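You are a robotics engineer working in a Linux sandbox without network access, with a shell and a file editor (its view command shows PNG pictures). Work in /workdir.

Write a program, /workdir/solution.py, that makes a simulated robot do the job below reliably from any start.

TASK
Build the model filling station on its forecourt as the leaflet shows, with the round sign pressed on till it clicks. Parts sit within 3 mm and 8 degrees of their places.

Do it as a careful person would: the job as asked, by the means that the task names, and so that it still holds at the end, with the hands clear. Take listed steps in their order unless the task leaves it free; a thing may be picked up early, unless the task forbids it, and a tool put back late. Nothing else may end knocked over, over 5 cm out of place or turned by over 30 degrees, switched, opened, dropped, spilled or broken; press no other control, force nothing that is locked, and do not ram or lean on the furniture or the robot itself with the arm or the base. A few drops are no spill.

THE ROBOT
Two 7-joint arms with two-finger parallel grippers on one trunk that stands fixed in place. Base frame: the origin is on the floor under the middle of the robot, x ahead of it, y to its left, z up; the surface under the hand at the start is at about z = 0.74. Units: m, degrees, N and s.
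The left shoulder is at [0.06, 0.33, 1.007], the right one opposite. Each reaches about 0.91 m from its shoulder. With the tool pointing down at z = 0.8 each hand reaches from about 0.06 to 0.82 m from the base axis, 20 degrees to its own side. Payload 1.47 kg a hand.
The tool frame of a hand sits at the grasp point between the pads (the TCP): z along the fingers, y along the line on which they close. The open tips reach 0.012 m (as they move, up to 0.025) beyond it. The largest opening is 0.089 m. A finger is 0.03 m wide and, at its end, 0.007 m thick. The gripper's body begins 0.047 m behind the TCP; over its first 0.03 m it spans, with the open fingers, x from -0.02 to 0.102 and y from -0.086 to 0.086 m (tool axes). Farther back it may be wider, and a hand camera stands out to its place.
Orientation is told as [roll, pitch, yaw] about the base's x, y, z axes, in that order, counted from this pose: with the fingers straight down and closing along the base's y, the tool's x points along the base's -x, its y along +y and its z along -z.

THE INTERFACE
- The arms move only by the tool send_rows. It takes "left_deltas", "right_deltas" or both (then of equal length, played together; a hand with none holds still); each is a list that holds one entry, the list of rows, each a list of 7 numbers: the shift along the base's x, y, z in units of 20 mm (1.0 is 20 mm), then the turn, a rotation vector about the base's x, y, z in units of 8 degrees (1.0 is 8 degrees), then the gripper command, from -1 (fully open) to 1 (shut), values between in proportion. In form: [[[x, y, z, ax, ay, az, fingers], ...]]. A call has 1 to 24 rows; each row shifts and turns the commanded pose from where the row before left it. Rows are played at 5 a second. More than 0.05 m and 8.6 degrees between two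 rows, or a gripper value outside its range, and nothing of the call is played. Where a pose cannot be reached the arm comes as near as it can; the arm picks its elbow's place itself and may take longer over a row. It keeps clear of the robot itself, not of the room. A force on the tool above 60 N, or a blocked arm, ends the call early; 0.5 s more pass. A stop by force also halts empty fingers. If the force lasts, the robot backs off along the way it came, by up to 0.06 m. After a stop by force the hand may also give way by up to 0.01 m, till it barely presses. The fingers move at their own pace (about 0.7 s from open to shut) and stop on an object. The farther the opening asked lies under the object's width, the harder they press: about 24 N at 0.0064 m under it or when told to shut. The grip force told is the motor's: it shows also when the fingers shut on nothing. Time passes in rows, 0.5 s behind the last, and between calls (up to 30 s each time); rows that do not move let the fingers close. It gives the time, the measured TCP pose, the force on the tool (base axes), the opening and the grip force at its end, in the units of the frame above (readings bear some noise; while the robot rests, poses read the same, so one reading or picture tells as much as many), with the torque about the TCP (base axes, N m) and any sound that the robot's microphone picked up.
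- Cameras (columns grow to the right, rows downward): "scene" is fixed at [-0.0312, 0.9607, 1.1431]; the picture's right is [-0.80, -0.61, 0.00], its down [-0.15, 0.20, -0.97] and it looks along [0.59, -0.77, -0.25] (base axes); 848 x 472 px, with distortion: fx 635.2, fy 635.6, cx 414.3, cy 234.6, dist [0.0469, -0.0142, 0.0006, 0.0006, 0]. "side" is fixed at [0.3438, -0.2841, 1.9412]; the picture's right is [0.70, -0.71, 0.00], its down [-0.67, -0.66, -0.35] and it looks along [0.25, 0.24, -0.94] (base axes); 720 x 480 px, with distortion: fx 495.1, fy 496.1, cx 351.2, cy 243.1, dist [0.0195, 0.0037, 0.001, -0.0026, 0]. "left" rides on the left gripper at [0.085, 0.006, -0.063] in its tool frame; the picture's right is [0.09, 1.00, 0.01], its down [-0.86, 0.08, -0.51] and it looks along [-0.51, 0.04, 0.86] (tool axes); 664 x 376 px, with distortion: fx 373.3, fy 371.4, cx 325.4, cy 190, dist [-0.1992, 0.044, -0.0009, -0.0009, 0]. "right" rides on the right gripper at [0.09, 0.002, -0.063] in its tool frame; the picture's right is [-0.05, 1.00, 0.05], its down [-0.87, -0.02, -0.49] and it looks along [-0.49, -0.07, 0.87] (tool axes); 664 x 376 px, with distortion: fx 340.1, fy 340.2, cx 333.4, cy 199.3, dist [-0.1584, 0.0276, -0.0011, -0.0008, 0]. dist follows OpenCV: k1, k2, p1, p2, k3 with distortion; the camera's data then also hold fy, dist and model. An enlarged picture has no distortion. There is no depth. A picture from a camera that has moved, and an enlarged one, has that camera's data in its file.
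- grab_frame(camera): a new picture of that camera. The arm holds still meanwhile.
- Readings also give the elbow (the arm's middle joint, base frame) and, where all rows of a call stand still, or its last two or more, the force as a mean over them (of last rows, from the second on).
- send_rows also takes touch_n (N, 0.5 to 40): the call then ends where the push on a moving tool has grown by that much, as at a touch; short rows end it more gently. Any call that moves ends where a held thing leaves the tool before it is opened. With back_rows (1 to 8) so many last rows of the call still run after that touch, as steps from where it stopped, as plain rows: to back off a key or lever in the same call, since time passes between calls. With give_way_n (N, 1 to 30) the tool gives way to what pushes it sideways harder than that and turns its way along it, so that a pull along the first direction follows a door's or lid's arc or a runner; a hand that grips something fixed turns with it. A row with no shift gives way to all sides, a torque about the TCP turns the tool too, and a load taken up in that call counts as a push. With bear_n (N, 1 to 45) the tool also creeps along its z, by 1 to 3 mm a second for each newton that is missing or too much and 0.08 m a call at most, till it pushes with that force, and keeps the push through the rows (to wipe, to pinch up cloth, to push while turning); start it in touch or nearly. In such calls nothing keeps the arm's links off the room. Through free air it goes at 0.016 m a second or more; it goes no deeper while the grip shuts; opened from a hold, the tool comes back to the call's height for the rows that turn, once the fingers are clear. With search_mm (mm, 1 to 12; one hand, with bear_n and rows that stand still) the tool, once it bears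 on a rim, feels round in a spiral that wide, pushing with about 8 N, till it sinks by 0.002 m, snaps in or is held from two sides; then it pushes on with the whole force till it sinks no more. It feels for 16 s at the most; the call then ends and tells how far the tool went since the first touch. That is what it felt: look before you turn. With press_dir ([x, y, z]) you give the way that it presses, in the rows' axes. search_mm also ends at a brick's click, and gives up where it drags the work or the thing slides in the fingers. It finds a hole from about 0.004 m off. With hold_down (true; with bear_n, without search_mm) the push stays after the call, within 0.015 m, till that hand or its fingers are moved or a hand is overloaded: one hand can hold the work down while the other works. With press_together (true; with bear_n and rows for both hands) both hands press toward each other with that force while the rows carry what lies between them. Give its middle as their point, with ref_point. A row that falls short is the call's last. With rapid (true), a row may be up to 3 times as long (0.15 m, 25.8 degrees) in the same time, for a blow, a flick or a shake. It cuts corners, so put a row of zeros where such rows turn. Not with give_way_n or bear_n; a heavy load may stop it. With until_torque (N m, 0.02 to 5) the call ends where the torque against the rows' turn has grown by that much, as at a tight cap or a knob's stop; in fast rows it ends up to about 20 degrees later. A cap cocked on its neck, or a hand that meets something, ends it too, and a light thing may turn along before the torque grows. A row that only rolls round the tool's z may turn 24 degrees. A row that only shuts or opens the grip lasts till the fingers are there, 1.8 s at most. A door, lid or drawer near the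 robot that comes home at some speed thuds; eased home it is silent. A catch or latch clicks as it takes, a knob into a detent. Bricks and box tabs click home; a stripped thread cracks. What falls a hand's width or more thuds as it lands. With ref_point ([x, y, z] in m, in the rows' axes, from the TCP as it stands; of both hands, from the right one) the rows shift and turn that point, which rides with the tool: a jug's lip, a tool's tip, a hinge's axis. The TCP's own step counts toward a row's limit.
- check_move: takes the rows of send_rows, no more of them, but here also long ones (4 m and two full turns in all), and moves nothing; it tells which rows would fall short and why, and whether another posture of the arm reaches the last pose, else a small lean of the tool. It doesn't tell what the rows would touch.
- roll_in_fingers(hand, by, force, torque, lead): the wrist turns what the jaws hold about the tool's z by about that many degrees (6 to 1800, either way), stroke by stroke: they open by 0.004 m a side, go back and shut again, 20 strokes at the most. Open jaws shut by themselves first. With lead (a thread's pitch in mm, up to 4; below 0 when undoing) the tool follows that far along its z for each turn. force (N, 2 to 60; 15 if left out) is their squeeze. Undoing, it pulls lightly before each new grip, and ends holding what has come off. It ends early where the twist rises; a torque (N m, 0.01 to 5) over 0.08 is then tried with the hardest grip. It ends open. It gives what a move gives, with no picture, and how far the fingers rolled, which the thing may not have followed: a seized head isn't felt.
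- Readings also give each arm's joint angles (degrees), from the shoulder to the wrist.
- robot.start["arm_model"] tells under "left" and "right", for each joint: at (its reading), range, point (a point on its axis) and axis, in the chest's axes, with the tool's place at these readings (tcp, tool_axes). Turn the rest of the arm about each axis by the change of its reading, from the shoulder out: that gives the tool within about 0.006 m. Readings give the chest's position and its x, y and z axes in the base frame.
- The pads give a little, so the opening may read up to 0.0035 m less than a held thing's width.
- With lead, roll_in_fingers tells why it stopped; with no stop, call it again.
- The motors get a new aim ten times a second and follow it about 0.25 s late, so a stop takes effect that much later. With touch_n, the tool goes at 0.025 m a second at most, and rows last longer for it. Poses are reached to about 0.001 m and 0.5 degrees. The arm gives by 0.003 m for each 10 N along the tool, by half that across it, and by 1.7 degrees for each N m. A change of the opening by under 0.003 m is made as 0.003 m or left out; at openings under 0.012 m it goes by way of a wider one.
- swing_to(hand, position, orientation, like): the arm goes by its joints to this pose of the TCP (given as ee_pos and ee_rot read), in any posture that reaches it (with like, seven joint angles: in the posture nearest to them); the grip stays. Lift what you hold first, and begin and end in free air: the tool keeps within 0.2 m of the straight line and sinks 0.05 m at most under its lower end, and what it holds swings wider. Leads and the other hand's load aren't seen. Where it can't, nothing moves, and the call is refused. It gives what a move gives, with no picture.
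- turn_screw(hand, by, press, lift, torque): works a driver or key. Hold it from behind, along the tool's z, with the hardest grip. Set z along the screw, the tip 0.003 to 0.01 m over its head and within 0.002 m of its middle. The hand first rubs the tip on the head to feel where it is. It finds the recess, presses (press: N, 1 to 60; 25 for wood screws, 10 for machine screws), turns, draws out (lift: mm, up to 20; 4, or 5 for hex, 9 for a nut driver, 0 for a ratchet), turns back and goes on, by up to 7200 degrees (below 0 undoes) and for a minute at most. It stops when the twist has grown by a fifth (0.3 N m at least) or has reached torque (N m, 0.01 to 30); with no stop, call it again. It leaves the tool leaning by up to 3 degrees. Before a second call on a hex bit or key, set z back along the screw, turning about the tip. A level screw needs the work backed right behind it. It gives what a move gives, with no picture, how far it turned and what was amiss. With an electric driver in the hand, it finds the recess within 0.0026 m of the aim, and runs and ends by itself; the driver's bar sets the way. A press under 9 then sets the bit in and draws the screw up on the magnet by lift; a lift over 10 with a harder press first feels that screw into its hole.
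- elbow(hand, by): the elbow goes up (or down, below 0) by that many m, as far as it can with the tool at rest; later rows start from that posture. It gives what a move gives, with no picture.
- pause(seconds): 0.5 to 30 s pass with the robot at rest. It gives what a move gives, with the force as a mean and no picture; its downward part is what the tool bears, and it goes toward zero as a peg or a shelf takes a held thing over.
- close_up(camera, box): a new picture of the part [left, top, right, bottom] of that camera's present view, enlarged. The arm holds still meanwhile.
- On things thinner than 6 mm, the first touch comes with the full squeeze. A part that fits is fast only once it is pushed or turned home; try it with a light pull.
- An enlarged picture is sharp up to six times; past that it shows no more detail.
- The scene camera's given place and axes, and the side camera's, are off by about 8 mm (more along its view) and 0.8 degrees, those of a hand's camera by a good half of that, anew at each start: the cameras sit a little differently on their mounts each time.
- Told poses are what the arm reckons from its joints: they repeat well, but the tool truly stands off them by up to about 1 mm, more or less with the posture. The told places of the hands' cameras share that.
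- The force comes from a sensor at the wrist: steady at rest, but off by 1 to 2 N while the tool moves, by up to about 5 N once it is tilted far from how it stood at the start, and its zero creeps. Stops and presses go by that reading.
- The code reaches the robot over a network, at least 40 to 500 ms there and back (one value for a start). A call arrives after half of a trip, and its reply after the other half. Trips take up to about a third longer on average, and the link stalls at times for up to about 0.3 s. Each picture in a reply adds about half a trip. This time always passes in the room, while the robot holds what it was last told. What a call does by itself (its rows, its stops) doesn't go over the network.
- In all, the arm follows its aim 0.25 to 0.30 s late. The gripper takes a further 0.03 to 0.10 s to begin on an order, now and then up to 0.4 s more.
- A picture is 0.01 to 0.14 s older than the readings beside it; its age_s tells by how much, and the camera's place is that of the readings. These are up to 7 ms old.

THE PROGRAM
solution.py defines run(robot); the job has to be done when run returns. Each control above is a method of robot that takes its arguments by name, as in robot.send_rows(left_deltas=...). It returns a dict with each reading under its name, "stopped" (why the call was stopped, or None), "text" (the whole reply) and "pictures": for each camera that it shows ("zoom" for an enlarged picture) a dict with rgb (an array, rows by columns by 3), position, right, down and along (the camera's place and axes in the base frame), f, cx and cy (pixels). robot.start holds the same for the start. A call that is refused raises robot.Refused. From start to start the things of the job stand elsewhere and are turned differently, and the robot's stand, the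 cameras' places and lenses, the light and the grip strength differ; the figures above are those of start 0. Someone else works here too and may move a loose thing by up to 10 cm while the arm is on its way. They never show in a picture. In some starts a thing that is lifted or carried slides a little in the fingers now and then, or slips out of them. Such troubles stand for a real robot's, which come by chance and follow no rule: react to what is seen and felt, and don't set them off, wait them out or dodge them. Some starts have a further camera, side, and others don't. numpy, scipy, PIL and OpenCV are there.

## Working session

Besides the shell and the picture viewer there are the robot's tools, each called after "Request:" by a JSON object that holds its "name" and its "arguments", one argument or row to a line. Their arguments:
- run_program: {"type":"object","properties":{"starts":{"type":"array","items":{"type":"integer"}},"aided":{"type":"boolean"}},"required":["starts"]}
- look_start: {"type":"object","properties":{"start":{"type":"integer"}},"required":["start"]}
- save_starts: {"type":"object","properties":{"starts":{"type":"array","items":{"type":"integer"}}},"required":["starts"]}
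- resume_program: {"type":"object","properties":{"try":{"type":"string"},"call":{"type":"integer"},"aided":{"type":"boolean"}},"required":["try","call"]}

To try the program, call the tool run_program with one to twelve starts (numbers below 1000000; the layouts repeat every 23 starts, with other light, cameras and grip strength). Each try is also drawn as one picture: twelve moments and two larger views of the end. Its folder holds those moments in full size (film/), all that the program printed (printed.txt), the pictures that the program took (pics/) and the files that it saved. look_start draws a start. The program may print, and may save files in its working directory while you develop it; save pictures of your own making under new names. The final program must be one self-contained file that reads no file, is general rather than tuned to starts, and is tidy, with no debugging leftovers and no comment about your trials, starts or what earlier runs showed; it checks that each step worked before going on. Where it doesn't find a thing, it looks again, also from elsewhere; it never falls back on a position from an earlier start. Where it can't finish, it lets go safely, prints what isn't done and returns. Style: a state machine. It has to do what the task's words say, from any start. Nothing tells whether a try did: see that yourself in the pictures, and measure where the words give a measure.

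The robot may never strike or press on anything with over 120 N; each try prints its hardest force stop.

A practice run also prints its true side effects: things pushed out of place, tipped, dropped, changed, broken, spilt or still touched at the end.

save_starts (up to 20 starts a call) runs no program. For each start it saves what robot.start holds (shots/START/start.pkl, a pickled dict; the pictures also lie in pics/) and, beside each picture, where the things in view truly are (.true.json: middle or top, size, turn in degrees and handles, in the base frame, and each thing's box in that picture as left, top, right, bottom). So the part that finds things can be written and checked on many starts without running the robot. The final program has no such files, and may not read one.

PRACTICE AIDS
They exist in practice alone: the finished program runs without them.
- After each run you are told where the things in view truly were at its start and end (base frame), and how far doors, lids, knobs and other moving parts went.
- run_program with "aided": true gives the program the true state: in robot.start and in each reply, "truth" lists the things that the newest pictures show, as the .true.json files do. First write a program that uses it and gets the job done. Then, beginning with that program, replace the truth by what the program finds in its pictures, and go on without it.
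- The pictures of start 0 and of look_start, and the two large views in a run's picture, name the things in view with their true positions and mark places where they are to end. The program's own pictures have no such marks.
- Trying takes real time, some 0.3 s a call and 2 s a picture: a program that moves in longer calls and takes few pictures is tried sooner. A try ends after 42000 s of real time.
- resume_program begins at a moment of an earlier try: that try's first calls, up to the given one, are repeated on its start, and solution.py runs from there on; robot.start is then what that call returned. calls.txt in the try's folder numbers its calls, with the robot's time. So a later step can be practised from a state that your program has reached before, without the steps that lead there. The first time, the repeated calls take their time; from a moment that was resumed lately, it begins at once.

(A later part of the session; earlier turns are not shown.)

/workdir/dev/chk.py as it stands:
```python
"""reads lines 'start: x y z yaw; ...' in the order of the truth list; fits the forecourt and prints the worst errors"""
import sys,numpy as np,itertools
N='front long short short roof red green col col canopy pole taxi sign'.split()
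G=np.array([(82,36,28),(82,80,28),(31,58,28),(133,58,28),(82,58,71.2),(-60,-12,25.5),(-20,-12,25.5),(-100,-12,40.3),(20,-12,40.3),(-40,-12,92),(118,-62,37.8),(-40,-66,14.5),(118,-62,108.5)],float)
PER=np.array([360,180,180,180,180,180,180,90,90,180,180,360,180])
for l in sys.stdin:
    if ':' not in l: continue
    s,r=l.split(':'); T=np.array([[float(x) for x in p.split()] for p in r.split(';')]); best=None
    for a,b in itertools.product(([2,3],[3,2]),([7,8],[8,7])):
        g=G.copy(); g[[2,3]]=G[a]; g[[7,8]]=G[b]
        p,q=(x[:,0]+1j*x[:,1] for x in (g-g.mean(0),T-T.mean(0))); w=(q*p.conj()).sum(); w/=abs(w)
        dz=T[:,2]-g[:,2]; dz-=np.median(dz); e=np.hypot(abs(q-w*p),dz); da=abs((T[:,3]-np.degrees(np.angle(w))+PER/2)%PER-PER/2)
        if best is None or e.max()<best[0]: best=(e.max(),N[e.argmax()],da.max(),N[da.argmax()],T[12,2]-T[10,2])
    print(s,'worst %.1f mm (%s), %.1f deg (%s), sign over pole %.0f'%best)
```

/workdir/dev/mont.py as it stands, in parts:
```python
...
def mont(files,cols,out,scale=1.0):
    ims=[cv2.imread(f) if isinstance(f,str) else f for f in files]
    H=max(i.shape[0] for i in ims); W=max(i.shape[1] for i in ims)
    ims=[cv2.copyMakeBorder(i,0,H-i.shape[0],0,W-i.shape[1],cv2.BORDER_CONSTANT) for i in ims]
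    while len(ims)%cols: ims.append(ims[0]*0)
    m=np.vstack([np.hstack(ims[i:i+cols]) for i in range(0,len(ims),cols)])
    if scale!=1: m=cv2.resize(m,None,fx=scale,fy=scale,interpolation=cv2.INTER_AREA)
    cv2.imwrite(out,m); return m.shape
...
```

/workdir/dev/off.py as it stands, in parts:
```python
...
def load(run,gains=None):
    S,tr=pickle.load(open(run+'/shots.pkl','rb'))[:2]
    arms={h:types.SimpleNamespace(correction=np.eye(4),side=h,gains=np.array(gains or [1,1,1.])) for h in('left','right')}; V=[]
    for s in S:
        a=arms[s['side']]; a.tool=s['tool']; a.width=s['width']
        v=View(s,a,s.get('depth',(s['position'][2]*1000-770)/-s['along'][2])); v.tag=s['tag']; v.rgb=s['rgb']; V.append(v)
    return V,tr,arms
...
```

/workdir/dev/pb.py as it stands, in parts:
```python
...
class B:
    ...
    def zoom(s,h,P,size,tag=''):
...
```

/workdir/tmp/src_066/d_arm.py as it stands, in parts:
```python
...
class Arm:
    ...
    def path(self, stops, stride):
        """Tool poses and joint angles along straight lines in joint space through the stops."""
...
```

```bash
cd /workdir && python3 dev/chk.py <<'E'
1063: 696 -83 796 -83;740 -78 796 97;724 -131 796 -83;712 -29 796 -83;718 -80 840 97;630 52 794 -83;635 12 794 97;641 -28 809 97;625 92 809 -173;633 32 860 -83;603 -131 806 97;580 24 783 -83;603 -131 877 98
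1064: 682 -20 802 -85;726 -16 802 -85;709 -68 802 95;700 33 802 95;705 -18 845 -85;623 118 799 -85;626 78 799 95;619 158 814 -85;629 38 814 -175;624 98 866 95;587 -63 812 95;571 93 788 -85;587 -63 882 95
1065: 640 -17 798 82;597 -11 798 82;625 37 798 82;611 -65 798 82;618 -14 841 82;667 -165 795 82;674 -125 795 82;662 -205 810 82;679 -85 810 172;670 -145 862 82;743 4 808 82;724 -153 784 81;743 4 878 81
1066: 640 -99 799 -90;685 -99 799 90;663 -150 799 -90;663 -47 799 -90;663 -99 843 90;592 44 797 -90;592 3 797 -90;593 -37 812 180;593 84 812 90;593 24 863 90;542 -134 809 90;539 24 786 -91;542 -134 880 90
1067: 669 119 786 82;625 125 786 -98;640 71 786 82;654 172 786 82;648 122 829 82;696 -29 783 82;702 11 783 -98;691 -68 798 -98;708 51 798 82;700 -8 850 -98;771 140 796 -99;753 -17 772 81;771 140 866 82
E
```

```text
1063 worst 1.2 mm (taxi), 0.7 deg (sign), sign over pole 71
1064 worst 0.9 mm (short), 0.3 deg (front), sign over pole 70
1065 worst 1.1 mm (short), 0.8 deg (taxi), sign over pole 70
1066 worst 1.0 mm (red), 0.8 deg (taxi), sign over pole 71
1067 worst 1.1 mm (canopy), 0.9 deg (pole), sign over pole 70
```

Request:
{"name": "run_program", "arguments": {
  "starts": [1068,1069,1070,1071,1072]
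}}

```text
start 1068: the program ran to its end; ended at 1129 s after 592 calls; force stops 0; side effects: none; picture: runs/067_start1068/film.png
truly, at the start (base frame, m): shop front middle [0.657, 0.256, 0.794], turned 92.0 degrees; long shop wall middle [0.762, 0.259, 0.794], turned 92.0 degrees; short shop wall middle [0.708, 0.298, 0.794], turned -178.0 degrees; short shop wall middle [0.694, 0.199, 0.794], turned -168.0 degrees; shop roof middle [0.589, 0.254, 0.765], turned -70.0 degrees; red fuel pump middle [0.683, -0.271, 0.785], turned -47.0 degrees; green fuel pump middle [0.66, -0.236, 0.785], turned 99.0 degrees; canopy column middle [0.749, -0.236, 0.806], turned 79.0 degrees; canopy column middle [0.779, -0.245, 0.806], turned 109.0 degrees; station canopy middle [0.561, -0.27, 0.762], turned -121.0 degrees; sign pole middle [0.771, -0.343, 0.806], turned 108.0 degrees; model taxi middle [0.508, 0.298, 0.772], turned 85.0 degrees; round sign middle [0.67, -0.308, 0.782], turned 150.0 degrees; plaster forecourt middle [0.614, -0.007, 0.766], turned -88.0 degrees; blue project board middle [0.644, -0.006, 0.758], turned -88.0 degrees
truly, at the end (base frame, m): shop front middle [0.652, -0.089, 0.8], turned -89.0 degrees; long shop wall middle [0.696, -0.087, 0.8], turned 92.0 degrees; short shop wall middle [0.673, -0.037, 0.8], turned 92.0 degrees; short shop wall middle [0.676, -0.139, 0.8], turned -88.0 degrees; shop roof middle [0.674, -0.088, 0.843], turned 92.0 degrees; red fuel pump middle [0.6, 0.052, 0.797], turned -89.0 degrees; green fuel pump middle [0.601, 0.012, 0.797], turned -88.0 degrees; canopy column middle [0.599, 0.092, 0.812], turned -178.0 degrees; canopy column middle [0.602, -0.028, 0.812], turned 2.0 degrees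; station canopy middle [0.6, 0.031, 0.864], turned 92.0 degrees; sign pole middle [0.555, -0.127, 0.81], turned -88.0 degrees; model taxi middle [0.548, 0.03, 0.786], turned -88.0 degrees; round sign middle [0.555, -0.127, 0.88], turned -88.0 degrees
The filling station is built.

start 1069: the program ran to its end; ended at 1160 s after 640 calls; force stops 0; side effects: none; picture: runs/067_start1069/film.png
truly, at the start (base frame, m): shop front middle [0.732, 0.425, 0.794], turned 81.0 degrees; long shop wall middle [0.649, 0.419, 0.794], turned -90.0 degrees; short shop wall middle [0.685, 0.453, 0.794], turned 171.0 degrees; short shop wall middle [0.682, 0.376, 0.794], turned 179.0 degrees; shop roof middle [0.589, 0.4, 0.766], turned -82.0 degrees; red fuel pump middle [0.634, -0.048, 0.786], turned -83.0 degrees; green fuel pump middle [0.652, -0.096, 0.786], turned 64.0 degrees; canopy column middle [0.744, -0.053, 0.807], turned 92.0 degrees; canopy column middle [0.744, -0.108, 0.807], turned 4.0 degrees; station canopy middle [0.487, -0.115, 0.762], turned -74.0 degrees; sign pole middle [0.73, -0.181, 0.806], turned 76.0 degrees; model taxi middle [0.437, 0.419, 0.769], turned 24.0 degrees; round sign middle [0.674, -0.167, 0.763], turned -50.0 degrees
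truly, at the end (base frame, m): shop front middle [0.635, 0.074, 0.8], turned -90.0 degrees; long shop wall middle [0.679, 0.074, 0.8], turned 90.0 degrees; short shop wall middle [0.657, 0.126, 0.8], turned 90.0 degrees; short shop wall middle [0.657, 0.024, 0.8], turned -90.0 degrees; shop roof middle [0.657, 0.075, 0.844], turned -90.0 degrees; red fuel pump middle [0.587, 0.217, 0.798], turned -91.0 degrees; green fuel pump middle [0.587, 0.177, 0.798], turned 90.0 degrees; canopy column middle [0.587, 0.137, 0.813], turned -180.0 degrees; canopy column middle [0.587, 0.257, 0.813], turned 90.0 degrees; station canopy middle [0.587, 0.196, 0.864], turned 90.0 degrees; sign pole middle [0.537, 0.039, 0.81], turned -90.0 degrees; model taxi middle [0.533, 0.196, 0.787], turned -90.0 degrees; round sign middle [0.537, 0.039, 0.881], turned 90.0 degrees
The filling station is built.

start 1070: the program ran to its end; ended at 1756 s after 858 calls; force stops 0; side effects: none; picture: runs/067_start1070/film.png
truly, at the start (base frame, m): shop front middle [0.671, 0.288, 0.784], turned 92.0 degrees; long shop wall middle [0.776, 0.292, 0.784], turned 92.0 degrees; short shop wall middle [0.698, 0.332, 0.784], turned -179.0 degrees; short shop wall middle [0.702, 0.257, 0.784], turned 179.0 degrees; shop roof middle [0.553, 0.25, 0.756], turned 16.0 degrees; red fuel pump middle [0.705, -0.226, 0.776], turned 102.0 degrees; green fuel pump middle [0.68, -0.196, 0.776], turned -35.0 degrees; canopy column middle [0.773, -0.202, 0.797], turned -177.0 degrees; canopy column middle [0.772, -0.255, 0.797], turned 105.0 degrees; station canopy middle [0.525, -0.25, 0.752], turned -169.0 degrees; sign pole middle [0.786, -0.29, 0.796], turned 92.0 degrees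; model taxi middle [0.347, 0.292, 0.755], turned 93.0 degrees; round sign middle [0.699, -0.309, 0.753], turned 90.0 degrees
truly, at the end (base frame, m): shop front middle [0.669, -0.056, 0.79], turned -88.0 degrees; long shop wall middle [0.713, -0.055, 0.79], turned 92.0 degrees; short shop wall middle [0.693, -0.106, 0.79], turned 92.0 degrees; short shop wall middle [0.689, -0.004, 0.79], turned 92.0 degrees; shop roof middle [0.691, -0.054, 0.834], turned 92.0 degrees; red fuel pump middle [0.616, 0.085, 0.788], turned -88.0 degrees; green fuel pump middle [0.617, 0.044, 0.788], turned -88.0 degrees; canopy column middle [0.615, 0.124, 0.803], turned 92.0 degrees; canopy column middle [0.619, 0.004, 0.803], turned -178.0 degrees; station canopy middle [0.617, 0.064, 0.854], turned 92.0 degrees; sign pole middle [0.572, -0.096, 0.8], turned 92.0 degrees; model taxi middle [0.564, 0.063, 0.777], turned -89.0 degrees; round sign middle [0.572, -0.096, 0.871], turned 91.0 degrees
bring: stopped (left hand): the held thing left the tool; the commanded pose is now the measured one
bring: stopped in row 6 (right hand): the held thing left the tool; the commanded pose is now the measured one
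bring: stopped (right hand): the held thing left the tool; the commanded pose is now the measured one
bring: stopped (right hand): the held thing left the tool; the commanded pose is now the measured one
bring: stopped (right hand): the held thing left the tool; the commanded pose is now the measured one
The filling station is built.

start 1071: the program ran to its end; ended at 1175 s after 596 calls; force stops 0; side effects: none; picture: runs/067_start1071/film.png
truly, at the start (base frame, m): shop front middle [0.724, 0.444, 0.776], turned -88.0 degrees; long shop wall middle [0.635, 0.421, 0.776], turned -88.0 degrees; short shop wall middle [0.666, 0.456, 0.776], turned -167.0 degrees; short shop wall middle [0.704, 0.371, 0.776], turned -180.0 degrees; shop roof middle [0.363, 0.389, 0.74], turned 100.0 degrees; red fuel pump middle [0.643, -0.105, 0.768], turned 143.0 degrees; green fuel pump middle [0.637, -0.035, 0.768], turned 118.0 degrees; canopy column middle [0.752, -0.067, 0.789], turned -176.0 degrees; canopy column middle [0.748, -0.103, 0.789], turned 92.0 degrees; station canopy middle [0.485, -0.154, 0.744], turned 129.0 degrees; sign pole middle [0.763, -0.145, 0.788], turned 92.0 degrees; model taxi middle [0.564, 0.45, 0.755], turned -46.0 degrees; round sign middle [0.681, -0.078, 0.744], turned 90.0 degrees; plaster forecourt middle [0.594, 0.157, 0.748], turned -88.0 degrees; blue project board middle [0.624, 0.158, 0.74], turned -88.0 degrees
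truly, at the end (base frame, m): shop front middle [0.631, 0.075, 0.782], turned -88.0 degrees; long shop wall middle [0.675, 0.077, 0.782], turned -88.0 degrees; short shop wall middle [0.656, 0.025, 0.782], turned 92.0 degrees; short shop wall middle [0.652, 0.127, 0.782], turned 92.0 degrees; shop roof middle [0.654, 0.076, 0.826], turned 92.0 degrees; red fuel pump middle [0.577, 0.215, 0.78], turned -88.0 degrees; green fuel pump middle [0.579, 0.175, 0.78], turned 92.0 degrees; canopy column middle [0.581, 0.135, 0.795], turned -88.0 degrees; canopy column middle [0.576, 0.255, 0.795], turned 92.0 degrees; station canopy middle [0.578, 0.194, 0.846], turned 92.0 degrees; sign pole middle [0.535, 0.035, 0.792], turned 93.0 degrees; model taxi middle [0.525, 0.193, 0.769], turned -88.0 degrees; round sign middle [0.535, 0.035, 0.863], turned 93.0 degrees
The filling station is built.

start 1072: the program ran to its end; ended at 1423 s after 716 calls; force stops 0; side effects: none; picture: runs/067_start1072/film.png
truly, at the start (base frame, m): shop front middle [0.767, 0.402, 0.796], turned -89.0 degrees; long shop wall middle [0.662, 0.4, 0.796], turned -89.0 degrees; short shop wall middle [0.713, 0.441, 0.796], turned -179.0 degrees; short shop wall middle [0.697, 0.341, 0.796], turned -175.0 degrees; shop roof middle [0.593, 0.37, 0.767], turned 107.0 degrees; red fuel pump middle [0.666, -0.136, 0.787], turned 128.0 degrees; green fuel pump middle [0.67, -0.095, 0.787], turned 100.0 degrees; canopy column middle [0.76, -0.047, 0.808], turned 98.0 degrees; canopy column middle [0.773, -0.105, 0.808], turned 21.0 degrees; station canopy middle [0.468, -0.136, 0.762], turned 40.0 degrees; sign pole middle [0.766, -0.158, 0.808], turned 95.0 degrees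; model taxi middle [0.459, 0.458, 0.77], turned 30.0 degrees; round sign middle [0.637, -0.183, 0.764], turned -6.0 degrees; plaster forecourt middle [0.617, 0.137, 0.768], turned -89.0 degrees; blue project board middle [0.647, 0.137, 0.76], turned -89.0 degrees
truly, at the end (base frame, m): shop front middle [0.654, 0.055, 0.802], turned -89.0 degrees; long shop wall middle [0.698, 0.056, 0.802], turned 91.0 degrees; short shop wall middle [0.676, 0.107, 0.802], turned 91.0 degrees; short shop wall middle [0.678, 0.005, 0.802], turned 91.0 degrees; shop roof middle [0.677, 0.056, 0.845], turned -89.0 degrees; red fuel pump middle [0.604, 0.197, 0.799], turned -89.0 degrees; green fuel pump middle [0.604, 0.156, 0.799], turned 91.0 degrees; canopy column middle [0.603, 0.237, 0.814], turned 1.0 degrees; canopy column middle [0.605, 0.117, 0.814], turned 91.0 degrees; station canopy middle [0.604, 0.177, 0.866], turned 91.0 degrees; sign pole middle [0.557, 0.018, 0.812], turned 91.0 degrees; model taxi middle [0.55, 0.175, 0.788], turned -89.0 degrees; round sign middle [0.557, 0.018, 0.882], turned 90.0 degrees
bring: stopped (left hand): the held thing left the tool; the commanded pose is now the measured one
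The filling station is built.
```

```bash
cd /workdir && python3 dev/chk.py <<'E'
1068: 652 -89 800 -89;696 -87 800 92;673 -37 800 92;676 -139 800 -88;674 -88 843 92;600 52 797 -89;601 12 797 -88;599 92 812 -178;602 -28 812 2;600 31 864 92;555 -127 810 -88;548 30 786 -88;555 -127 880 -88
1069: 635 74 800 -90;679 74 800 90;657 126 800 90;657 24 800 -90;657 75 844 -90;587 217 798 -91;587 177 798 90;587 137 813 -180;587 257 813 90;587 196 864 90;537 39 810 -90;533 196 787 -90;537 39 881 90
1070: 669 -56 790 -88;713 -55 790 92;693 -106 790 92;689 -4 790 92;691 -54 834 92;616 85 788 -88;617 44 788 -88;615 124 803 92;619 4 803 -178;617 64 854 92;572 -96 800 92;564 63 777 -89;572 -96 871 91
1071: 631 75 782 -88;675 77 782 -88;656 25 782 92;652 127 782 92;654 76 826 92;577 215 780 -88;579 175 780 92;581 135 795 -88;576 255 795 92;578 194 846 92;535 35 792 93;525 193 769 -88;535 35 863 93
1072: 654 55 802 -89;698 56 802 91;676 107 802 91;678 5 802 91;677 56 845 -89;604 197 799 -89;604 156 799 91;603 237 814 1;605 117 814 91;604 177 866 91;557 18 812 91;550 175 788 -89;557 18 882 90
E
cmp solution.py tmp/solution_final_066.py && echo same
```

```text
1068 worst 1.4 mm (taxi), 0.6 deg (front), sign over pole 70
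1069 worst 0.9 mm (canopy), 1.0 deg (red), sign over pole 71
1070 worst 1.3 mm (roof), 1.0 deg (taxi), sign over pole 71
1071 worst 1.1 mm (canopy), 0.6 deg (pole), sign over pole 71
1072 worst 0.9 mm (green), 1.1 deg (sign), sign over pole 70
same
```

View /workdir/runs/067_start1070/film.png

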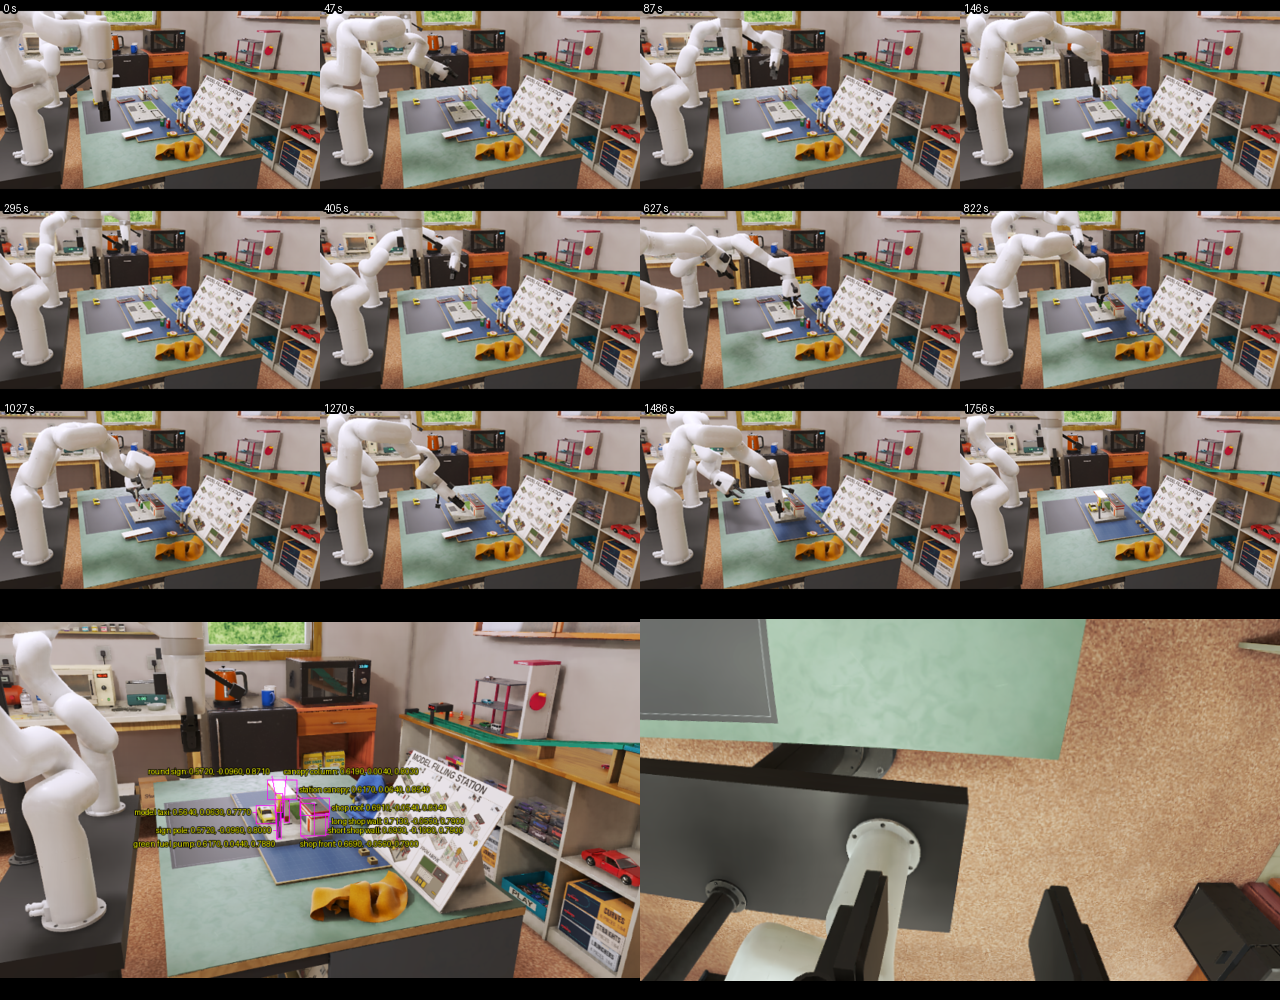

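Request:
{"name": "run_program", "arguments": {
  "starts": [1073,1074,1075,1076,1077]
}}

```text
start 1073: the program ran to its end; ended at 1165 s after 631 calls; force stops 0; side effects: none; picture: runs/068_start1073/film.png
truly, at the start (base frame, m): shop front middle [0.78, 0.294, 0.791], turned -91.0 degrees; long shop wall middle [0.675, 0.296, 0.791], turned -91.0 degrees; short shop wall middle [0.748, 0.317, 0.791], turned -169.0 degrees; short shop wall middle [0.709, 0.261, 0.791], turned 179.0 degrees; shop roof middle [0.542, 0.361, 0.763], turned -110.0 degrees; red fuel pump middle [0.645, -0.193, 0.783], turned -143.0 degrees; green fuel pump middle [0.665, -0.213, 0.783], turned 46.0 degrees; canopy column middle [0.759, -0.178, 0.804], turned -95.0 degrees; canopy column middle [0.75, -0.209, 0.804], turned 92.0 degrees; station canopy middle [0.464, -0.242, 0.758], turned -159.0 degrees; sign pole middle [0.773, -0.282, 0.803], turned 94.0 degrees; model taxi middle [0.462, 0.242, 0.766], turned 177.0 degrees; round sign middle [0.684, -0.291, 0.76], turned 113.0 degrees; plaster forecourt middle [0.619, 0.036, 0.763], turned -91.0 degrees; blue project board middle [0.649, 0.035, 0.755], turned -91.0 degrees
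truly, at the end (base frame, m): shop front middle [0.653, -0.048, 0.797], turned -91.0 degrees; long shop wall middle [0.698, -0.048, 0.797], turned 89.0 degrees; short shop wall middle [0.675, -0.099, 0.797], turned -90.0 degrees; short shop wall middle [0.677, 0.003, 0.797], turned 89.0 degrees; shop roof middle [0.676, -0.048, 0.841], turned -91.0 degrees; red fuel pump middle [0.608, 0.096, 0.795], turned -91.0 degrees; green fuel pump middle [0.608, 0.055, 0.795], turned 89.0 degrees; canopy column middle [0.606, 0.016, 0.81], turned -1.0 degrees; canopy column middle [0.609, 0.136, 0.81], turned 89.0 degrees; station canopy middle [0.608, 0.076, 0.861], turned 89.0 degrees; sign pole middle [0.555, -0.081, 0.807], turned 89.0 degrees; model taxi middle [0.554, 0.076, 0.784], turned -91.0 degrees; round sign middle [0.555, -0.081, 0.878], turned 88.0 degrees
The filling station is built.

start 1074: the program ran to its end; ended at 1212 s after 602 calls; force stops 0; side effects: none; picture: runs/068_start1074/film.png
truly, at the start (base frame, m): shop front middle [0.675, 0.275, 0.793], turned 88.0 degrees; long shop wall middle [0.78, 0.273, 0.793], turned 89.0 degrees; short shop wall middle [0.728, 0.314, 0.793], turned 178.0 degrees; short shop wall middle [0.705, 0.245, 0.793], turned -8.0 degrees; shop roof middle [0.406, 0.297, 0.756], turned -107.0 degrees; red fuel pump middle [0.661, -0.218, 0.784], turned -1.0 degrees; green fuel pump middle [0.657, -0.274, 0.784], turned 61.0 degrees; canopy column middle [0.755, -0.179, 0.805], turned -100.0 degrees; canopy column middle [0.761, -0.254, 0.805], turned 92.0 degrees; station canopy middle [0.496, -0.299, 0.761], turned -71.0 degrees; sign pole middle [0.742, -0.315, 0.805], turned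 98.0 degrees; model taxi middle [0.537, 0.314, 0.771], turned 82.0 degrees; round sign middle [0.621, -0.322, 0.761], turned -120.0 degrees; plaster forecourt middle [0.621, 0.014, 0.765], turned -91.0 degrees; blue project board middle [0.651, 0.013, 0.757], turned -91.0 degrees
truly, at the end (base frame, m): shop front middle [0.655, -0.069, 0.799], turned -91.0 degrees; long shop wall middle [0.699, -0.069, 0.799], turned 89.0 degrees; short shop wall middle [0.679, -0.018, 0.799], turned 89.0 degrees; short shop wall middle [0.677, -0.12, 0.799], turned 89.0 degrees; shop roof middle [0.678, -0.07, 0.842], turned -91.0 degrees; red fuel pump middle [0.609, 0.074, 0.796], turned -92.0 degrees; green fuel pump middle [0.609, 0.034, 0.796], turned -91.0 degrees; canopy column middle [0.61, 0.114, 0.811], turned -91.0 degrees; canopy column middle [0.608, -0.006, 0.811], turned -1.0 degrees; station canopy middle [0.609, 0.054, 0.863], turned 89.0 degrees; sign pole middle [0.556, -0.103, 0.809], turned -91.0 degrees; model taxi middle [0.555, 0.055, 0.785], turned -91.0 degrees; round sign middle [0.556, -0.103, 0.879], turned 89.0 degrees
The filling station is built.

start 1075: the program ran to its end; ended at 1476 s after 707 calls; force stops 0; side effects: none; picture: runs/068_start1075/film.png
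truly, at the start (base frame, m): shop front middle [0.77, 0.29, 0.793], turned -91.0 degrees; long shop wall middle [0.665, 0.291, 0.793], turned -91.0 degrees; short shop wall middle [0.718, 0.331, 0.793], turned 179.0 degrees; short shop wall middle [0.717, 0.251, 0.793], turned 179.0 degrees; shop roof middle [0.537, 0.367, 0.764], turned -13.0 degrees; red fuel pump middle [0.652, -0.172, 0.784], turned -160.0 degrees; green fuel pump middle [0.651, -0.262, 0.784], turned 78.0 degrees; canopy column middle [0.733, -0.176, 0.805], turned -26.0 degrees; canopy column middle [0.755, -0.237, 0.805], turned 89.0 degrees; station canopy middle [0.502, -0.221, 0.761], turned 92.0 degrees; sign pole middle [0.771, -0.276, 0.805], turned 99.0 degrees; model taxi middle [0.433, 0.244, 0.764], turned 170.0 degrees; round sign middle [0.709, -0.218, 0.761], turned -140.0 degrees
truly, at the end (base frame, m): shop front middle [0.648, -0.053, 0.799], turned -90.0 degrees; long shop wall middle [0.692, -0.053, 0.799], turned -91.0 degrees; short shop wall middle [0.671, -0.002, 0.799], turned 90.0 degrees; short shop wall middle [0.67, -0.104, 0.799], turned 90.0 degrees; shop roof middle [0.67, -0.053, 0.842], turned 90.0 degrees; red fuel pump middle [0.601, 0.09, 0.796], turned -90.0 degrees; green fuel pump middle [0.601, 0.049, 0.796], turned -90.0 degrees; canopy column middle [0.601, 0.13, 0.811], turned 0.0 degrees; canopy column middle [0.601, 0.009, 0.811], turned -1.0 degrees; station canopy middle [0.601, 0.069, 0.863], turned 90.0 degrees; sign pole middle [0.549, -0.088, 0.809], turned 90.0 degrees; model taxi middle [0.547, 0.07, 0.785], turned -91.0 degrees; round sign middle [0.549, -0.088, 0.879], turned 89.0 degrees
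bring: stopped in row 4 (left hand): the held thing left the tool; the commanded pose is now the measured one
bring: stopped (left hand): the held thing left the tool; the commanded pose is now the measured one
The filling station is built.

start 1076: the program ran to its end; ended at 2678 s after 1220 calls; force stops 0; side effects: fuelstop leaflet on the floor; picture: runs/068_start1076/film.png
truly, at the start (base frame, m): shop front middle [0.49, -0.228, 0.793], turned -99.0 degrees; long shop wall middle [0.594, -0.243, 0.793], turned -99.0 degrees; short shop wall middle [0.556, -0.261, 0.793], turned -6.0 degrees; short shop wall middle [0.533, -0.173, 0.793], turned 150.0 degrees; shop roof middle [0.684, -0.234, 0.765], turned 29.0 degrees; red fuel pump middle [0.684, 0.273, 0.785], turned -103.0 degrees; green fuel pump middle [0.68, 0.229, 0.785], turned -81.0 degrees; canopy column middle [0.584, 0.213, 0.806], turned 174.0 degrees; canopy column middle [0.578, 0.292, 0.806], turned -99.0 degrees; station canopy middle [0.814, 0.337, 0.761], turned -176.0 degrees; sign pole middle [0.61, 0.357, 0.805], turned -91.0 degrees; model taxi middle [0.856, -0.265, 0.764], turned 109.0 degrees; round sign middle [0.624, 0.313, 0.762], turned 48.0 degrees; model filling station leaflet middle [0.453, 0.412, 0.88], turned 81.0 degrees; club t-shirt middle [0.383, 0.019, 0.784], its own corners (two of the hem, then the upper outer ends) [[0.401, 0.099, 0.749], [0.407, 0.016, 0.749], [0.285, 0.015, 0.75], [0.459, 0.068, 0.752]], the middle of its top edge [0.319, -0.065, 0.749], 17% lying open; blue project board middle [0.652, 0.013, 0.757], turned 81.0 degrees
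truly, at the end (base frame, m): shop front middle [0.591, 0.268, 0.799], turned 110.0 degrees; long shop wall middle [0.55, 0.253, 0.799], turned 110.0 degrees; short shop wall middle [0.553, 0.308, 0.799], turned 110.0 degrees; short shop wall middle [0.588, 0.212, 0.799], turned -70.0 degrees; shop roof middle [0.571, 0.26, 0.843], turned 110.0 degrees; red fuel pump middle [0.54, 0.476, 0.785], turned -69.0 degrees; green fuel pump middle [0.53, 0.454, 0.765], turned -66.0 degrees; canopy column middle [0.559, 0.383, 0.761], turned 41.0 degrees; canopy column middle [0.437, 0.401, 0.806], turned -70.0 degrees; station canopy middle [0.499, 0.594, 0.753], turned -134.0 degrees; sign pole middle [0.507, 0.532, 0.751], turned -59.0 degrees; model taxi middle [0.876, -0.263, 0.764], turned 74.0 degrees; round sign middle [0.476, 0.452, 0.762], turned 46.0 degrees
bring: stopped (left hand): the held thing left the tool; the commanded pose is now the measured one
drag: there is no way to get at the pole
choose: the short wall is not to be seen
bring: stopped in row 4 (right hand): the force on the tool changed by as much as was asked; the commanded pose now lies on the row's line, as far along as the tool got
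bring: stopped in row 4 (right hand): the force on the tool changed by as much as was asked; the commanded pose now lies on the row's line, as far along as the tool got
bring: stopped in row 4 (right hand): the force on the tool changed by as much as was asked; the commanded pose now lies on the row's line, as far along as the tool got
choose: the red pump is not to be seen
choose: the red pump is not to be seen
choose: the red pump is not to be seen
choose: the red pump is not to be seen
choose: the red pump is not to be seen
choose: the red pump is not to be seen
choose: the red pump is not to be seen
choose: the red pump is not to be seen
choose: the red pump is not to be seen
choose: the red pump is not to be seen
choose: the red pump is not to be seen
choose: the red pump is not to be seen
choose: the red pump is not to be seen
choose: the red pump is not to be seen
Not done: red pump, green pump, column, column, canopy, pole, sign, taxi, click of the sign

start 1077: the program ran to its end; ended at 1275 s after 729 calls; force stops 0; side effects: none; picture: runs/068_start1077/film.png
truly, at the start (base frame, m): shop front middle [0.646, -0.295, 0.779], turned -96.0 degrees; long shop wall middle [0.511, -0.258, 0.779], turned -98.0 degrees; short shop wall middle [0.574, -0.311, 0.779], turned -6.0 degrees; short shop wall middle [0.584, -0.231, 0.779], turned -7.0 degrees; shop roof middle [0.72, -0.258, 0.751], turned -108.0 degrees; red fuel pump middle [0.693, 0.164, 0.771], turned -30.0 degrees; green fuel pump middle [0.689, 0.256, 0.771], turned 139.0 degrees; canopy column middle [0.591, 0.227, 0.792], turned 164.0 degrees; canopy column middle [0.619, 0.266, 0.792], turned 111.0 degrees; station canopy middle [0.824, 0.246, 0.747],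 turned -41.0 degrees; sign pole middle [0.604, 0.312, 0.791], turned -97.0 degrees; model taxi middle [0.919, -0.254, 0.75], turned -136.0 degrees; round sign middle [0.636, 0.222, 0.748], turned 149.0 degrees; model filling station leaflet middle [0.469, 0.373, 0.866], turned 83.0 degrees
truly, at the end (base frame, m): shop front middle [0.684, 0.063, 0.785], turned 84.0 degrees; long shop wall middle [0.64, 0.068, 0.785], turned 84.0 degrees; short shop wall middle [0.656, 0.015, 0.785], turned 84.0 degrees; short shop wall middle [0.667, 0.116, 0.785], turned 84.0 degrees; shop roof middle [0.662, 0.066, 0.829], turned -96.0 degrees; red fuel pump middle [0.716, -0.083, 0.783], turned 84.0 degrees; green fuel pump middle [0.72, -0.043, 0.783], turned -96.0 degrees; canopy column middle [0.712, -0.123, 0.798], turned 174.0 degrees; canopy column middle [0.725, -0.004, 0.798], turned -6.0 degrees; station canopy middle [0.718, -0.064, 0.849], turned -96.0 degrees; sign pole middle [0.785, 0.088, 0.795], turned 84.0 degrees; model taxi middle [0.772, -0.07, 0.772], turned 84.0 degrees; round sign middle [0.785, 0.088, 0.866], turned 85.0 degrees; model filling station leaflet middle [0.469, 0.373, 0.866], turned 83.0 degrees
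The filling station is built.
```

View /workdir/runs/068_start1076/film.png

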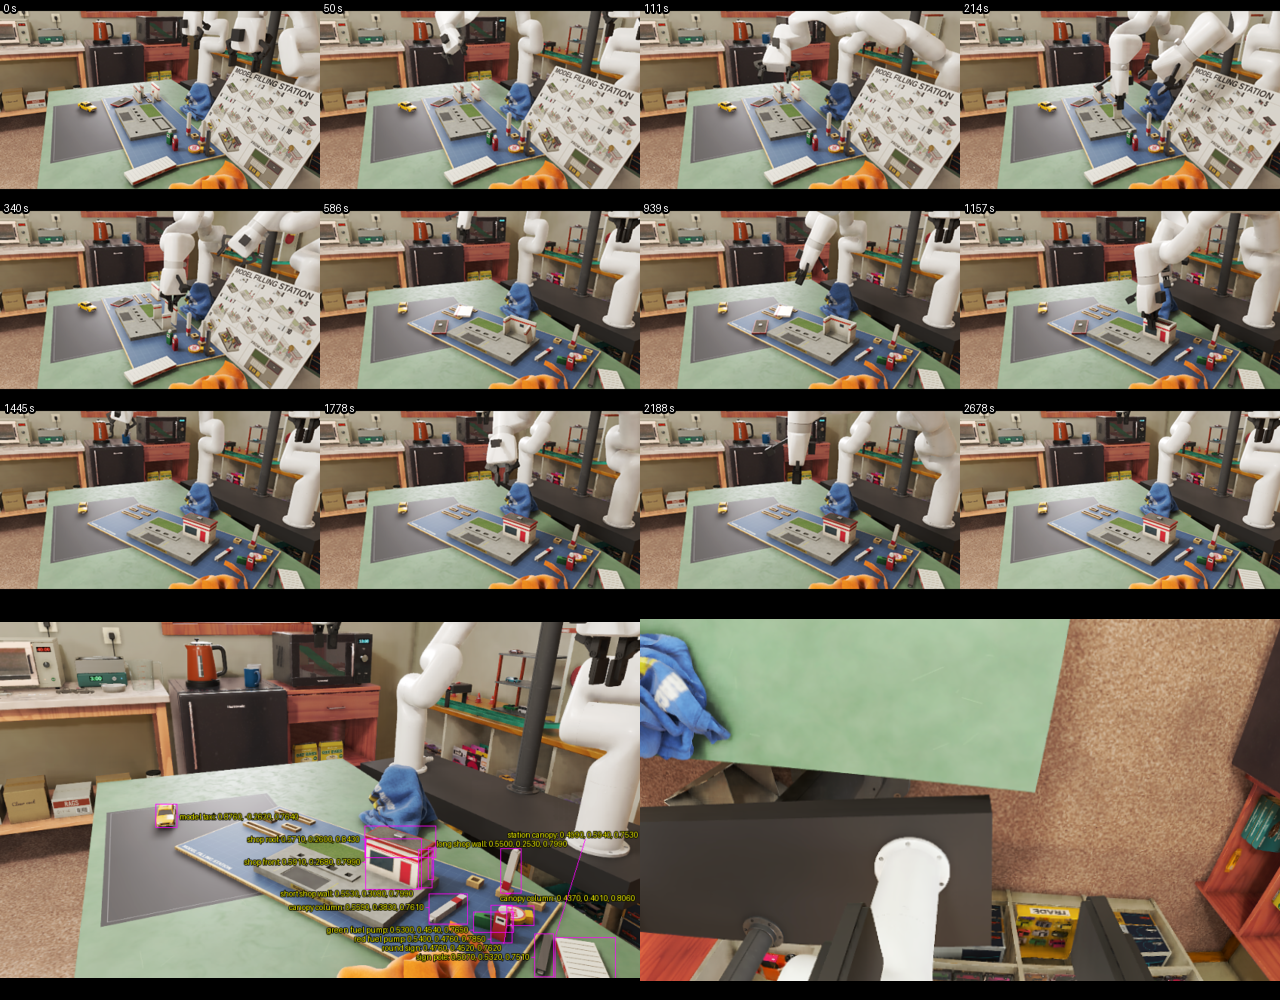

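```bash
cd /workdir && python3 dev/chk.py <<'E'
1073: 653 -48 797 -91;698 -48 797 89;675 -99 797 -90;677 3 797 89;676 -48 841 -91;608 96 795 -91;608 55 795 89;606 16 810 -1;609 136 810 89;608 76 861 89;555 -81 807 89;554 76 784 -91;555 -81 878 88
1074: 655 -69 799 -91;699 -69 799 89;679 -18 799 89;677 -120 799 89;678 -70 842 -91;609 74 796 -92;609 34 796 -91;610 114 811 -91;608 -6 811 -1;609 54 863 89;556 -103 809 -91;555 55 785 -91;556 -103 879 89
1075: 648 -53 799 -90;692 -53 799 -91;671 -2 799 90;670 -104 799 90;670 -53 842 90;601 90 796 -90;601 49 796 -90;601 130 811 0;601 9 811 -1;601 69 863 90;549 -88 809 90;547 70 785 -91;549 -88 879 89
1077: 684 63 785 84;640 68 785 84;656 15 785 84;667 116 785 84;662 66 829 -96;716 -83 783 84;720 -43 783 -96;712 -123 798 174;725 -4 798 -6;718 -64 849 -96;785 88 795 84;772 -70 772 84;785 88 866 85
E
ls runs/068_start1076 runs/068_start1076/film; awk '{printf "%s:%d%s ",$1,$2,substr($4,1,2)}' runs/068_start1076/calls.txt | cut -d' ' -f80-260
```

```text
1073 worst 1.1 mm (front), 1.1 deg (short), sign over pole 71
1074 worst 1.2 mm (roof), 1.1 deg (red), sign over pole 70
1075 worst 0.8 mm (pole), 0.5 deg (long), sign over pole 70
1077 worst 0.8 mm (canopy), 1.3 deg (sign), sign over pole 71
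runs/068_start1076:
calls.txt
film
film.png
pics
printed.txt
solution.py

runs/068_start1076/film:
00_0s.png
01_50s.png
02_111s.png
03_214s.png
04_340s.png
05_586s.png
06_939s.png
07_1157s.png
08_1445s.png
09_1778s.png
10_2188s.png
11_2678s.png
80:133cl 81:136sw 82:136cl 83:168sw 84:168cl 85:171sw 86:171cl 87:173sw 88:173cl 89:180se 90:183sw 91:186sw 92:186cl 93:187se 94:191se 95:192se 96:193se 97:194se 98:196se 99:198sw 100:200sw 101:202se 102:202cl 103:204sw 104:206sw 105:206cl 106:208se 107:210se 108:211se 109:212se 110:212se 111:213se 112:215se 113:219se 114:220se 115:222se 116:224se 117:225se 118:229se 119:229cl 120:229cl 121:231sw 122:233sw 123:235sw 124:237sw 125:237cl 126:240sw 127:240cl 128:242sw 129:242cl 130:248se 131:249sw 132:251sw 133:251cl 134:252se 135:256se 136:257se 137:258se 138:260se 139:262se 140:264sw 141:271se 142:271cl 143:273sw 144:274cl 145:275se 146:277se 147:279se 148:279se 149:280se 150:281se 151:284se 152:287se 153:288se 154:290se 155:291se 156:294se 157:294cl 158:295cl 159:297sw 160:299sw 161:299cl 162:301sw 163:301cl 164:304sw 165:304cl 166:311se 167:312sw 168:313cl 169:314se 170:318se 171:318se 172:319se 173:320se 174:321se 175:323se 176:325se 177:327sw 178:329sw 179:331sw 180:335se 181:335cl 182:337sw 183:339sw 184:339cl 185:342se 186:344se 187:345se 188:346se 189:347se 190:347se 191:350se 192:353se 193:355se 194:356se 195:357se 196:360se 197:360cl 198:361cl 199:363sw 200:365sw 201:367sw 202:367cl 203:369sw 204:369cl 205:372sw 206:373sw 207:374cl 208:378sw 209:380se 210:381sw 211:384sw 212:384cl 213:386se 214:390se 215:391se 216:393se 217:395sw 218:396se 219:397se 220:400sw 221:403sw 222:404sw 223:407sw 224:407cl 225:410sw 226:410cl 227:412sw 228:412cl 229:414sw 230:416sw 231:417cl 232:424sw 233:427sw 234:430sw 235:430cl 236:432sw 237:433cl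 238:435sw 239:436cl 240:468sw 241:470sw 242:472sw 243:472cl 244:474sw 245:474cl 246:477sw 247:477cl 248:479sw 249:481sw 250:481cl 251:484sw 252:485sw 253:485cl 254:489sw 255:489cl 256:491sw 257:492sw 258:493cl 259:496sw 260:499sw
```

```bash
cd /workdir && python3 - <<'E'
import glob,json,cv2,sys,numpy as np
sys.path.insert(0,'dev'); from mont import mont
F=sorted(glob.glob('runs/068_start1076/pics/*zoom.json'),key=lambda f:int(f.split('/')[-1].split('_')[0]))
C=[int(l.split()[0]) for l in open('runs/068_start1076/calls.txt') if 'close_up' in l]
print(len(F),len(C)); ims=[]
for f,c in zip(F,C):
    if 197<=c<=239:
        j=json.load(open(f)); print(c,f.split('/')[-1],round(j['f']),np.round(np.array(j['position'])*1000),np.round(j['along'],2))
        im=cv2.resize(cv2.imread(f[:-4]+'png'),(400,226)); cv2.putText(im,str(c),(5,22),0,.7,(255,0,255),2); ims.append(im)
mont(ims,3,'tmp/m.png',1)
E
```

```text
377 377
197 230_zoom.json 295 [628. 189. 963.] [-0.08 -0.31 -0.95]
198 231_zoom.json 556 [ 244.  116. 1047.] [ 0.85 -0.   -0.53]
202 235_zoom.json 295 [ 619. -240. 1012.] [-0.57 -0.09 -0.82]
204 237_zoom.json 295 [ 439. -150.  968.] [ 0.3  -0.52 -0.8 ]
207 240_zoom.json 295 [ 492. -367. 1012.] [-0.12  0.5  -0.86]
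212 246_zoom.json 329 [ 476. -296.  962.] [ 0.13  0.36 -0.92]
224 259_zoom.json 329 [ 758.  143. 1075.] [-0.24 -0.43 -0.87]
226 261_zoom.json 329 [ 530.  -76. 1117.] [ 0.43  0.24 -0.87]
228 263_zoom.json 329 [ 724.  -61. 1102.] [-0.14  0.24 -0.96]
231 266_zoom.json 329 [462. 139. 974.] [ 0.73 -0.42 -0.54]
235 271_zoom.json 295 [ 615. -269. 1013.] [-0.3   0.4  -0.87]
237 273_zoom.json 295 [ 486.  -46. 1012.] [ 0.27 -0.47 -0.84]
239 275_zoom.json 295 [ 661.  -92. 1012.] [-0.44 -0.3  -0.85]
```

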